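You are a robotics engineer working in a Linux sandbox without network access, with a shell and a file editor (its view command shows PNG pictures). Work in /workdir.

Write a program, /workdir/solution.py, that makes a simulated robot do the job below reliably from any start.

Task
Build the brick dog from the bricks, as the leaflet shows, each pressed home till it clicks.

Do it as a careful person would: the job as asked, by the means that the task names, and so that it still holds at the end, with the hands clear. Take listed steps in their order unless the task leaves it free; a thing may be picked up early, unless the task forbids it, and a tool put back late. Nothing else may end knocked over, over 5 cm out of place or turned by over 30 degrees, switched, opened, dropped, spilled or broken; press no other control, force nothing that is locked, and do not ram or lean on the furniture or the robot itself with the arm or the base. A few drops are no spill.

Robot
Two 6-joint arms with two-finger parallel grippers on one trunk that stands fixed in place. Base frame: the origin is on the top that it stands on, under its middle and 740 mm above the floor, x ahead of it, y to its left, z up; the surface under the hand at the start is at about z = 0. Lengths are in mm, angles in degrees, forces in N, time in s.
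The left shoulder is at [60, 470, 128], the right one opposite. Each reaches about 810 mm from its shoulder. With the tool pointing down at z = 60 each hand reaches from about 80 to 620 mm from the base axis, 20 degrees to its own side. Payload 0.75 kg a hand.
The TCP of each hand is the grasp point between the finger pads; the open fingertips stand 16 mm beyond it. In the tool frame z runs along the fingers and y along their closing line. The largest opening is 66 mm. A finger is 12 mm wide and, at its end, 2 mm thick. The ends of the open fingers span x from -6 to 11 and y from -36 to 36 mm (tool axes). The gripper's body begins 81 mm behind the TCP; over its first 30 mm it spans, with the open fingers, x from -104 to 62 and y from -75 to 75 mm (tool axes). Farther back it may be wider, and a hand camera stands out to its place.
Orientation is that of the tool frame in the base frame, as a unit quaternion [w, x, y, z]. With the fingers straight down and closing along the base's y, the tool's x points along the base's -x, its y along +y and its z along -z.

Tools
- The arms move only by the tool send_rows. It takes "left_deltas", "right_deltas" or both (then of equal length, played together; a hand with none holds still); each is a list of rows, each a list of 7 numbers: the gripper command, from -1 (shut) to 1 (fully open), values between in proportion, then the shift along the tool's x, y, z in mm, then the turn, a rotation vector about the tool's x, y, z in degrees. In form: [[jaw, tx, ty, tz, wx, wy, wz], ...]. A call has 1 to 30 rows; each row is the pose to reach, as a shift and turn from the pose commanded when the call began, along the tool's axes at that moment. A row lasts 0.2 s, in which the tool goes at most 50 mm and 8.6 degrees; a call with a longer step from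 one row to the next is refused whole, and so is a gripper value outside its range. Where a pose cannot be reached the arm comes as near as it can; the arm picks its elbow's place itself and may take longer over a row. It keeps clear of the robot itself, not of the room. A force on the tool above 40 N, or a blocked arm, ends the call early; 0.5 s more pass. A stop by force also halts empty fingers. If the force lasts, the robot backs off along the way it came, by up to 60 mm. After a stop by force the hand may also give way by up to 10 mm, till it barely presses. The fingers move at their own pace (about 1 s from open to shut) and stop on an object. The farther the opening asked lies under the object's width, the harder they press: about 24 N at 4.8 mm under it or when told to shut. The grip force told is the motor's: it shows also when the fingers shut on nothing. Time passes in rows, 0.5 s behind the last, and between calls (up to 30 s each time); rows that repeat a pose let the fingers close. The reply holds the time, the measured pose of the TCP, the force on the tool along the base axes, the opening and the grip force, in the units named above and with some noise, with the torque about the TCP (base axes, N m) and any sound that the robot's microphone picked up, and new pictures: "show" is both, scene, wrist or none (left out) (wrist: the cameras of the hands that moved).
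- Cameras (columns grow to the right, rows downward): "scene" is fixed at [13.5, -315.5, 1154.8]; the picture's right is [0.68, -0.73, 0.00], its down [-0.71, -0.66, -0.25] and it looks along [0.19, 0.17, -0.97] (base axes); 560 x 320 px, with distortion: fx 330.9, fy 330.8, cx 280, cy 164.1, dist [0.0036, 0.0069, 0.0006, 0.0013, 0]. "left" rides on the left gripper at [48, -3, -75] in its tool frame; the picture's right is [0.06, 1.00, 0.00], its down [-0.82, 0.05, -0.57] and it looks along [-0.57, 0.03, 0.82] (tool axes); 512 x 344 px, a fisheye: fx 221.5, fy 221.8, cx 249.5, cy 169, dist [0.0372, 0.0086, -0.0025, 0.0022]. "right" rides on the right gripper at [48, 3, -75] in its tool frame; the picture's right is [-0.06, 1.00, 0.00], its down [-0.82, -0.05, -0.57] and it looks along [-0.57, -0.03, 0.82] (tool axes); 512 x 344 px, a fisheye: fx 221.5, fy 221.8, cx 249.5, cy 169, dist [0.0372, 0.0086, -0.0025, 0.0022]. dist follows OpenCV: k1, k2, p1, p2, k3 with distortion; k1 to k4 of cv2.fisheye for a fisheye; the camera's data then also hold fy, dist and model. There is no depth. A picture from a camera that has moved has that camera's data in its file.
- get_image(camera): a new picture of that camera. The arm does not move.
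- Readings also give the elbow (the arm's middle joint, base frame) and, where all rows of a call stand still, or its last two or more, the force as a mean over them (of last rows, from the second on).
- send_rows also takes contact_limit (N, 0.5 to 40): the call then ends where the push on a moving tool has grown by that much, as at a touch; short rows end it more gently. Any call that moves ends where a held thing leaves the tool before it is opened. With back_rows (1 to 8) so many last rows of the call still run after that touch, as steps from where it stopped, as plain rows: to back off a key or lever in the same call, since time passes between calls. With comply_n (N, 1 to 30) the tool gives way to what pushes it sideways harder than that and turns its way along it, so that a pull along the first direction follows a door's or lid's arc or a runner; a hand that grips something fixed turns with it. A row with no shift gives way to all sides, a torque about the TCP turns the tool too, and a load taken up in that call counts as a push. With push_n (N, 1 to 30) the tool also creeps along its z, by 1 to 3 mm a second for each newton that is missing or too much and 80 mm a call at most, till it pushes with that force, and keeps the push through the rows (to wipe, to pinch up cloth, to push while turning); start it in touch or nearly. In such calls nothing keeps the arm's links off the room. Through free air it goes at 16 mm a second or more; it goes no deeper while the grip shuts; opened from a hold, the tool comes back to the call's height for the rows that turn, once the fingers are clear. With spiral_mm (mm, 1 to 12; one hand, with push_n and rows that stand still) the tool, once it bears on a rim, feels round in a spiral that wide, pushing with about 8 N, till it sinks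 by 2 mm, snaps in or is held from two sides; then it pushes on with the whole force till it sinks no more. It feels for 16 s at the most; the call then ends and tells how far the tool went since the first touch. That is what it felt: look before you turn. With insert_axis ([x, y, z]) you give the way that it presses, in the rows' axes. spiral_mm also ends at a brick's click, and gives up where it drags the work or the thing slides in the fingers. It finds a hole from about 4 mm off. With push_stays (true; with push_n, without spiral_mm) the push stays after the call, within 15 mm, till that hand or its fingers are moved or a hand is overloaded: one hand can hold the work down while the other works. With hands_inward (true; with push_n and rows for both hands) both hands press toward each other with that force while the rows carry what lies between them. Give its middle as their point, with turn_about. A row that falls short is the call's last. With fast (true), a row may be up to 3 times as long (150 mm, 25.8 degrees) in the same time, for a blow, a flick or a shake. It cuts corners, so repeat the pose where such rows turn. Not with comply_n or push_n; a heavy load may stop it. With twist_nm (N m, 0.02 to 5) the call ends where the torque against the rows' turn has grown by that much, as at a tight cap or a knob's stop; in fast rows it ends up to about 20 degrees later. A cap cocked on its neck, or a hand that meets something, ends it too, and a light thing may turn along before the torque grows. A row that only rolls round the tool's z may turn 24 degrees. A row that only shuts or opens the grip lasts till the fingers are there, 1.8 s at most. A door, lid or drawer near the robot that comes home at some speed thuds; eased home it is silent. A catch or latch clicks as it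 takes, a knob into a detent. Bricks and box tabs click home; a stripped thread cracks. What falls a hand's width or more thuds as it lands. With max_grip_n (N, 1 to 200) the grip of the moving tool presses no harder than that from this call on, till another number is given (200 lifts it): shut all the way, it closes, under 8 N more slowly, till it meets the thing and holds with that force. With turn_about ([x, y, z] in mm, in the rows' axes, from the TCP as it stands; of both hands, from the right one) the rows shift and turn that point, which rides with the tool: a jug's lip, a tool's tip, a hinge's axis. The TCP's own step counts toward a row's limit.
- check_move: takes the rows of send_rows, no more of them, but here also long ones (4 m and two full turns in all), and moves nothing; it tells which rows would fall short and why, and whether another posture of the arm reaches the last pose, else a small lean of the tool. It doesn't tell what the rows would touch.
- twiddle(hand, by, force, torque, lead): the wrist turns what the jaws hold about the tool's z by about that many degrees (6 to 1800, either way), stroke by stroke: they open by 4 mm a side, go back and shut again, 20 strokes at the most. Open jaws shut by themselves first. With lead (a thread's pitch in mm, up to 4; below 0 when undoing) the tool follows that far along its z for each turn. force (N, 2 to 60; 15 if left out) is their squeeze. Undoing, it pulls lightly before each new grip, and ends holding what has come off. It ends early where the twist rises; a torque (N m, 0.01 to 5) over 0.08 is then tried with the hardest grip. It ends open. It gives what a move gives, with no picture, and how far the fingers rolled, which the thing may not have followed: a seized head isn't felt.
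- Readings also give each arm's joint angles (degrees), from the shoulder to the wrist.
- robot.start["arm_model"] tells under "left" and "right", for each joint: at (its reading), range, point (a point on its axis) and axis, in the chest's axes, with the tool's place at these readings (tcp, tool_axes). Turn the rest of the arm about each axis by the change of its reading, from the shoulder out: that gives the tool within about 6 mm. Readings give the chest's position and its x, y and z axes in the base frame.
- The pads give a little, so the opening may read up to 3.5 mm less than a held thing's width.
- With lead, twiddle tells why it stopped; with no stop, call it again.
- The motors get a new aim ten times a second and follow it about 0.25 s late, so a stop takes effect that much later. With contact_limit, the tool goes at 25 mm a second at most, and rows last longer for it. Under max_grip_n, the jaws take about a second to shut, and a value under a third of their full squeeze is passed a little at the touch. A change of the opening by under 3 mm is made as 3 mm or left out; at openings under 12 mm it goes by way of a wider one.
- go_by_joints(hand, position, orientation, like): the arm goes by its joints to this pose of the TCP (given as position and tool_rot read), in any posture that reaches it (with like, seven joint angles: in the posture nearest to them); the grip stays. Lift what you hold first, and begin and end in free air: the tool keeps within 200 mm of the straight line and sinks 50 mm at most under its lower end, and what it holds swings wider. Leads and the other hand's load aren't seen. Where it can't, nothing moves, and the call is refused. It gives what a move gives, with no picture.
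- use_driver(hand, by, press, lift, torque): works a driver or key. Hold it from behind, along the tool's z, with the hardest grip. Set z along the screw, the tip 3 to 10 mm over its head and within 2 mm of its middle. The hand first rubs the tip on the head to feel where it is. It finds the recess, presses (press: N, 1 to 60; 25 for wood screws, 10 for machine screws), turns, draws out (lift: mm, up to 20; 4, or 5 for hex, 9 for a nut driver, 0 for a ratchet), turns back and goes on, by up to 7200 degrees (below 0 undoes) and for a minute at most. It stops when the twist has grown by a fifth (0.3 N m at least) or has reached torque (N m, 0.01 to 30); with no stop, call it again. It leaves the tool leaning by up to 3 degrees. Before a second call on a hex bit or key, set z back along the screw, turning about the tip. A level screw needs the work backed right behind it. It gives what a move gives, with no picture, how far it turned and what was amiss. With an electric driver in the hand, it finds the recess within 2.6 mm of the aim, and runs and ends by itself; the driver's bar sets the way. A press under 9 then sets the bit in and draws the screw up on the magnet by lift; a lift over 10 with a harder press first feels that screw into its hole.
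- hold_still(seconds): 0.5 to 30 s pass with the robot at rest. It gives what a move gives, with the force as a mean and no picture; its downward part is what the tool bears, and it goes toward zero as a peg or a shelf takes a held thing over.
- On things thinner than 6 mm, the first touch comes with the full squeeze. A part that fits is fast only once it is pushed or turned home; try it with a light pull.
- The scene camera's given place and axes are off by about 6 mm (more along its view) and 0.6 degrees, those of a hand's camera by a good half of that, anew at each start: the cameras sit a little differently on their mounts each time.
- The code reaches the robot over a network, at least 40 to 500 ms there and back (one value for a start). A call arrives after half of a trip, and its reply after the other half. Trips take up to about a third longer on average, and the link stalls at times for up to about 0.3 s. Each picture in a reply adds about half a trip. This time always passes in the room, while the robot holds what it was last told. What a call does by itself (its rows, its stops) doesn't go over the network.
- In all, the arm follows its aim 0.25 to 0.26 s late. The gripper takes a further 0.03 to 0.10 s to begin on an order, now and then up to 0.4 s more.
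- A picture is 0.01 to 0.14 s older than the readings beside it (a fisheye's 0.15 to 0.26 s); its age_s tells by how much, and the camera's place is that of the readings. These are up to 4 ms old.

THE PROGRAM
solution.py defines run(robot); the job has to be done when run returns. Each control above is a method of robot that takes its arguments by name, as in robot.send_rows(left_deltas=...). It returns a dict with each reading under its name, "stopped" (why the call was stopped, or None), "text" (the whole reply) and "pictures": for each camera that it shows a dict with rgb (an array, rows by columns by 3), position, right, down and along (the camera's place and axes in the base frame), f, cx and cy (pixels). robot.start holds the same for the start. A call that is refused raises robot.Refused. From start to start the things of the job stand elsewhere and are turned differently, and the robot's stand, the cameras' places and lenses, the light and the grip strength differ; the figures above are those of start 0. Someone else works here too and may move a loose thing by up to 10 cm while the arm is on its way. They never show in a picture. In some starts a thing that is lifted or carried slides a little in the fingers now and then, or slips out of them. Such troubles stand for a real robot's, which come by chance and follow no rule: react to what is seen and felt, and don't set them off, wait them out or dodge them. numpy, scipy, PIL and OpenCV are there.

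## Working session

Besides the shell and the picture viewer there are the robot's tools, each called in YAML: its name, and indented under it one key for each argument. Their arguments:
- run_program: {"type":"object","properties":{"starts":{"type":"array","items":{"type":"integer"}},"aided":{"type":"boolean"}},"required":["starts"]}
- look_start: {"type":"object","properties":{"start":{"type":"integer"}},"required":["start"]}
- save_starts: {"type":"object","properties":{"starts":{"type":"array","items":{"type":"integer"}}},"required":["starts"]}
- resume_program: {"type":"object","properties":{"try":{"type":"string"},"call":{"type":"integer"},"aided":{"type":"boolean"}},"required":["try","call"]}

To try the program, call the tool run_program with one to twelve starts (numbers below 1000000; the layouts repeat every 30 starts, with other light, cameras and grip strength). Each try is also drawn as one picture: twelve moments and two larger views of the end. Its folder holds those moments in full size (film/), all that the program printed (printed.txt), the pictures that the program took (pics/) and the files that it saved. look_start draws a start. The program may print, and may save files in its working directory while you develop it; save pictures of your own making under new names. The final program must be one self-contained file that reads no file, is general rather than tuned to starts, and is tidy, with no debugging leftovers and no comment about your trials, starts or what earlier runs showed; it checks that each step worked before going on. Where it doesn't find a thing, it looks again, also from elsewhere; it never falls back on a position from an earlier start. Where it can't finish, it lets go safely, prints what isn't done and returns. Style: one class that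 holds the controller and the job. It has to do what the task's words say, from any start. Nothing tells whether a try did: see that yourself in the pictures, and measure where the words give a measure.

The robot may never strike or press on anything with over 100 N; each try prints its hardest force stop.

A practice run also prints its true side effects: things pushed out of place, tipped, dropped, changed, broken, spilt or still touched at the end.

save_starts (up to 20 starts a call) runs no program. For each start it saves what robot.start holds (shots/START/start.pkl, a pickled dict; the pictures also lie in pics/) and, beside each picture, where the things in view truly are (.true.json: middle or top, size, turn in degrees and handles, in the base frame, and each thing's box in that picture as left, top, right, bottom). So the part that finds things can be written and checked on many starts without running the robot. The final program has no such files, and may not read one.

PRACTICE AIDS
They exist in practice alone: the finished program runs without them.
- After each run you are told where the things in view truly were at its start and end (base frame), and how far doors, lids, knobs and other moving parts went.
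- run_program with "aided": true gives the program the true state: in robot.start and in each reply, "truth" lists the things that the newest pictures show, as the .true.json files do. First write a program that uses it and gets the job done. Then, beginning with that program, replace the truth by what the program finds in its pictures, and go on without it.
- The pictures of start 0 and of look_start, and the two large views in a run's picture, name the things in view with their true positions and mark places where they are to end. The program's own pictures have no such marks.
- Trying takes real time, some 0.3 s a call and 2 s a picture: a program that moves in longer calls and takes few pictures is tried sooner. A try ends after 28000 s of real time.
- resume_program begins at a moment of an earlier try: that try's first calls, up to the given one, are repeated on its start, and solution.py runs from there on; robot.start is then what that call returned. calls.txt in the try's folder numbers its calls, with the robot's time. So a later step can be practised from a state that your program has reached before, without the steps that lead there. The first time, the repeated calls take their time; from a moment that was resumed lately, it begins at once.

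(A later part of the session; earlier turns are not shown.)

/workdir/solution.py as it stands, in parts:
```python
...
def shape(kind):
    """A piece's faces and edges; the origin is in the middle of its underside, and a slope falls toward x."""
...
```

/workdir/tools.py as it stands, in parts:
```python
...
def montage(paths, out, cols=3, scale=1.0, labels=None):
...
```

```bash
cd /workdir && cat > t_end2.py <<'E'
from dev import *
import glob,os,re,sys,json
ims=[];lab=[]
for d in sorted(glob.glob('runs/059_start*')+glob.glob('runs/060_start*')+glob.glob('runs/061_start*')):
    fs=sorted(glob.glob(d+'/film/*.png'))
    im=cv2.imread(fs[-1])
    hsv=cv2.cvtColor(im,cv2.COLOR_BGR2HSV)
    m=((hsv[...,0]>45)&(hsv[...,0]<90)&(hsv[...,1]>70)&(hsv[...,2]>35)).astype(np.float32)
    s=im.shape[1]/560
    m[:int(90*s)]=0
    b=cv2.GaussianBlur(m,(0,0),14*s)
    y,x=np.unravel_index(b.argmax(),b.shape)
    r=int(45*s)
    p=cv2.copyMakeBorder(im,r,r,r,r,cv2.BORDER_CONSTANT)[y:y+2*r,x:x+2*r]
    p=(255*(p/255.)**0.7).astype(np.uint8)
    ims.append(cv2.resize(p,(260,260),interpolation=cv2.INTER_CUBIC)); lab.append(d.split('start')[1])
print(im.shape)
montage(ims,'tmp/a.png',6,labels=lab)
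E
python t_end2.py; cmp solution.py tmp/final_059.py && cmp solution.py runs/061_start175/solution.py && echo same; cat runs/06[01]_start*/printed.txt runs/059_start*/printed.txt | sort | uniq -c; grep -l "Trying again" runs/059_start*/printed.txt runs/06[01]_start*/printed.txt | wc -l
```

```text
(400, 640, 3)
same
     30 The dog is built, and every piece has clicked home.
      3 Trying again: a move was stopped
      1 Trying again: the black round is not under the fingers
      1 Trying again: the fingers do not get down beside the black 2x3
      1 Trying again: the fingers do not get down beside the black slope
      1 Trying again: the fingers do not get down beside the white 1x2
      1 Trying again: the fingers do not get down beside the white 2x4
      1 Trying again: the orange 2x2 does not find its studs
      1 Trying again: the orange 2x4 does not find its studs
      4 Trying again: the plate is not where it was
      1 Trying again: the white 2x4 does not find its studs
      1 Trying again: the white 2x4 is not under the fingers
11
```

View /workdir/tmp/a.png

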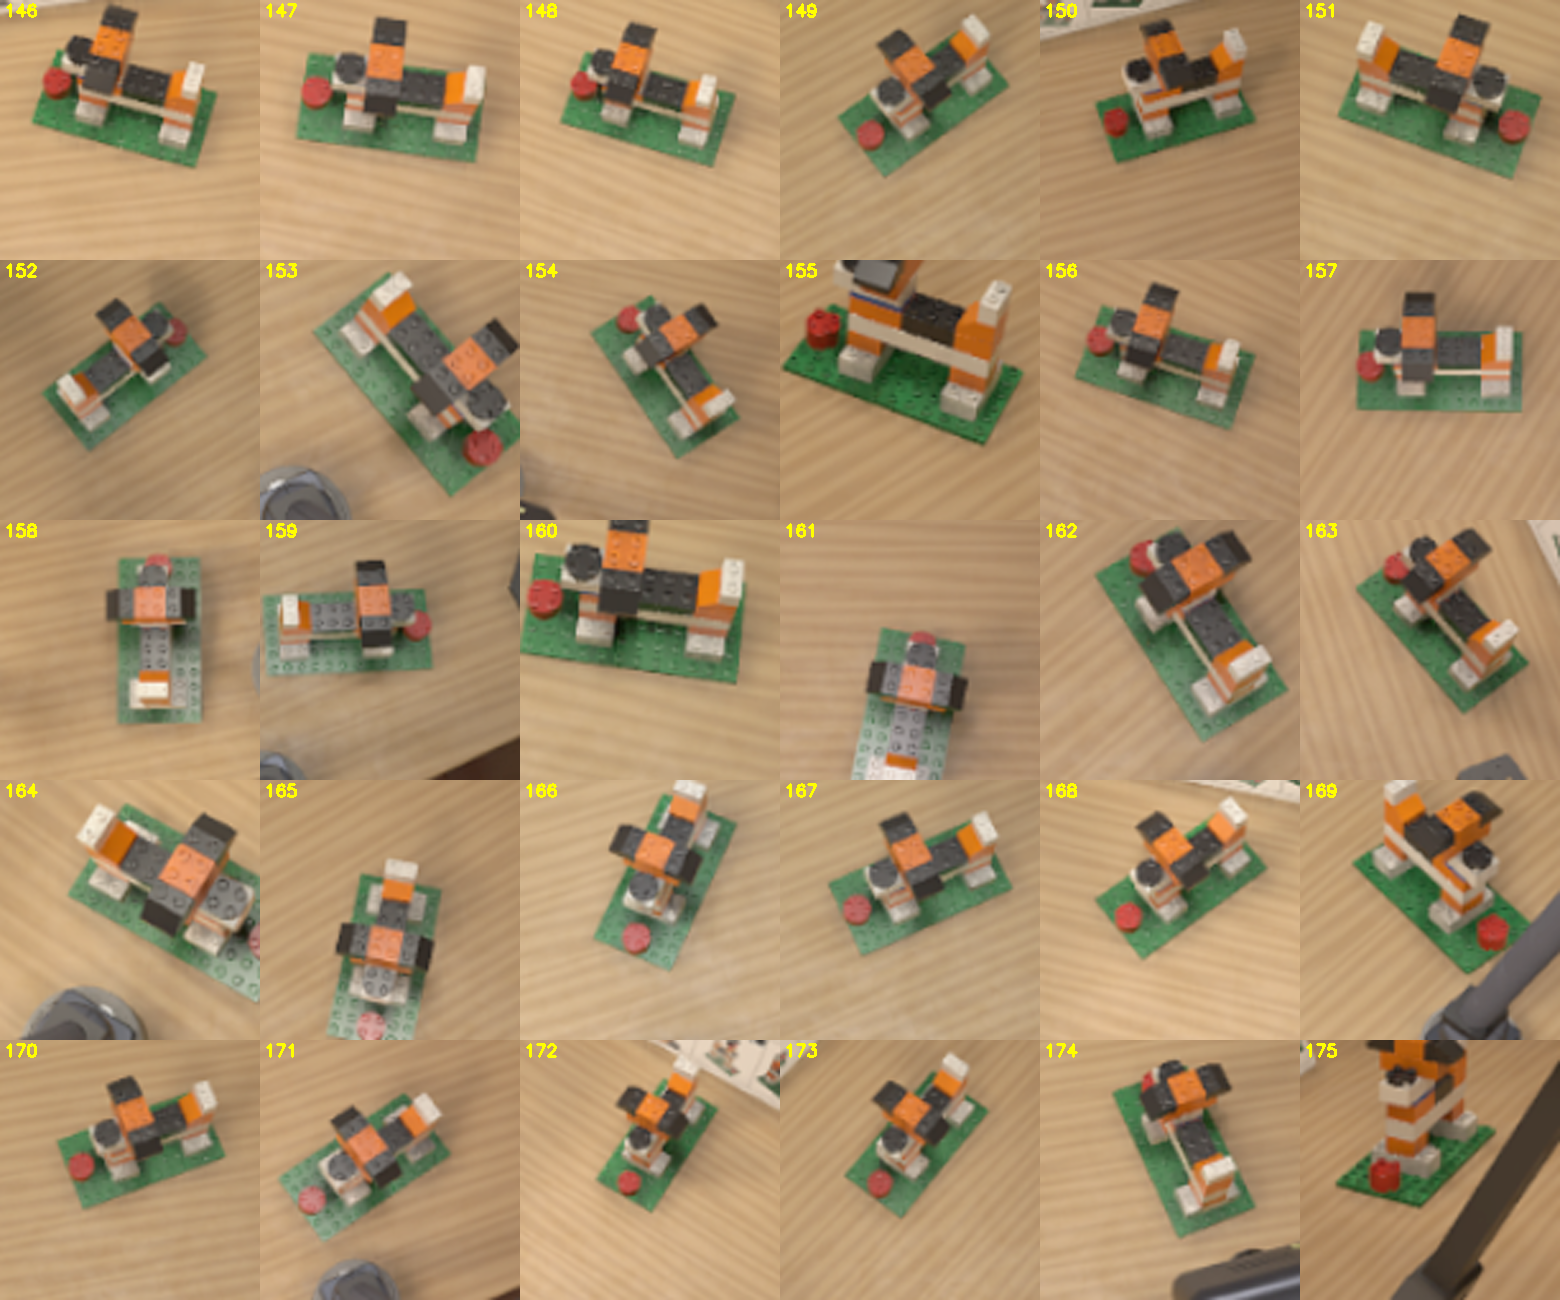

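```bash
cd /workdir && python - <<'E'
from dev import *
import glob
ims=[cv2.imread(sorted(glob.glob(d+'/film/*.png'))[-1]) for d in ('runs/059_start155','runs/061_start175')]
montage([(255*(i/255.)**0.7).astype(np.uint8) for i in ims],'tmp/a.png',2,labels=['155','175'])
E
python t56.py | tail -5; grep -n "^import\|^from\|^class\|^def \|open(" solution.py | head -60
```

```text
unused def __init__
no docstring: ['__init__']
long lines []
2:import re
3:from functools import lru_cache
4:from itertools import islice, product, takewhile
5:from types import SimpleNamespace as Record
7:import cv2
8:import numpy as np
9:from scipy.ndimage import gaussian_filter
10:from scipy.spatial import ConvexHull
11:from scipy.spatial.transform import Rotation
42:def pose(position=(0, 0, 0), rotation=None):
50:def turn(x=0.0, y=0.0, z=0.0):
54:def flat(x, y, z, yaw):
58:def inverse(T):
62:def apply(T, points):
66:def from_twist(v):
70:def to_twist(T):
74:def unit(v):
80:def project(view, p):
89:def rays(view, uv):
95:def colour_cell(relative):
103:def colour_table():
122:def colour_maps(view):
143:def make_view(picture, camera=None):
161:def sample(image, uv, mode=cv2.INTER_LINEAR):
171:def ring(radius, z, count):
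178:def line(a, b, spacing=1.6):
187:def joined(curves):
193:def shape(kind):
225:def behind_solid(planes, points, eye, margin=0.15):
236:def behind_studs(studs, points, eye):
251:def visible_edges(view, T, parts, covers=(), details=True):
275:def linearise(view, T, edges):
286:def edge_strength(view, uv, normal):
293:def nearest_edges(view, uv, normal, reach):
306:def fit_edges(view, T, parts, covers, spread, reaches=(4, 4, 3, 3, 2, 2, 1.5, 1.5, 1.5)):
323:def first_colour(parts, eye, directions):
337:def colour_borders(view, T, parts, covers=()):
347:def nearest_borders(view, uv, normal, borders, reach):
363:def solve_step(A, offset, trust, stiffness, drift, reach):
373:def fit_borders(view, T, parts, covers=(), spread=(10, 10, 5, 2, 2, 5), reaches=(30, 20, 12, 8, 5, 5)):
400:def finger_shapes():
410:def finger_covers(tool, width):
414:def fit_fingers(view, T, width):
441:def quaternion_pose(position, q):
445:def heading(T):
449:def wrap(angle, period=360.0):
453:def make_chain(data, chest):
463:def forward(chain, q):
474:def elbow_of(chain, q):
479:def pose_gap(target, T):
483:def solve_joints(chain, target, seed=None):
510:def symmetry(kind):
515:def family(kind):
520:def hull_points(kind):
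526:def mass_centre(kind):
531:def middle_of(guess):
535:def resting(kind, rotation, level=0.0):
542:def attitudes(kind):
553:def finger_hulls(width):
557:def shadow_mask(view, hulls):
```

View /workdir/tmp/a.png

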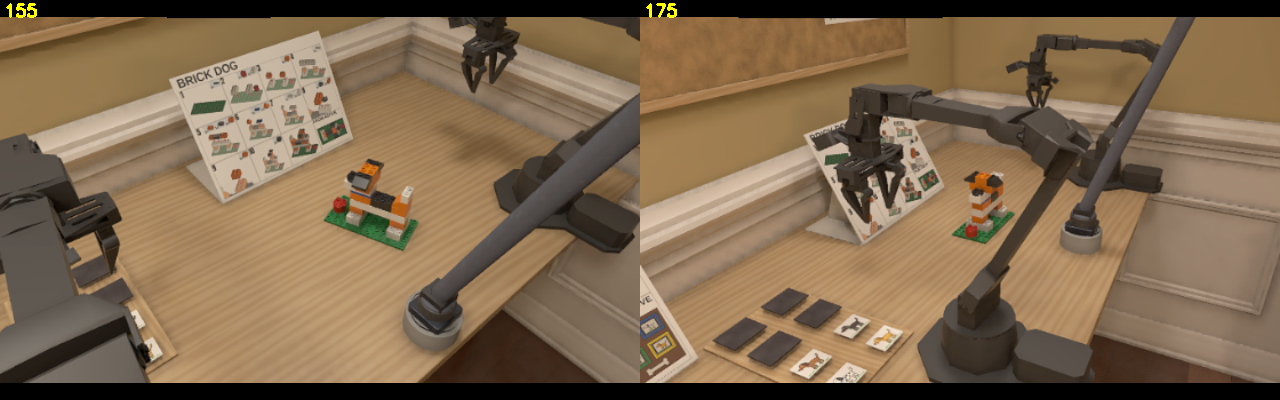

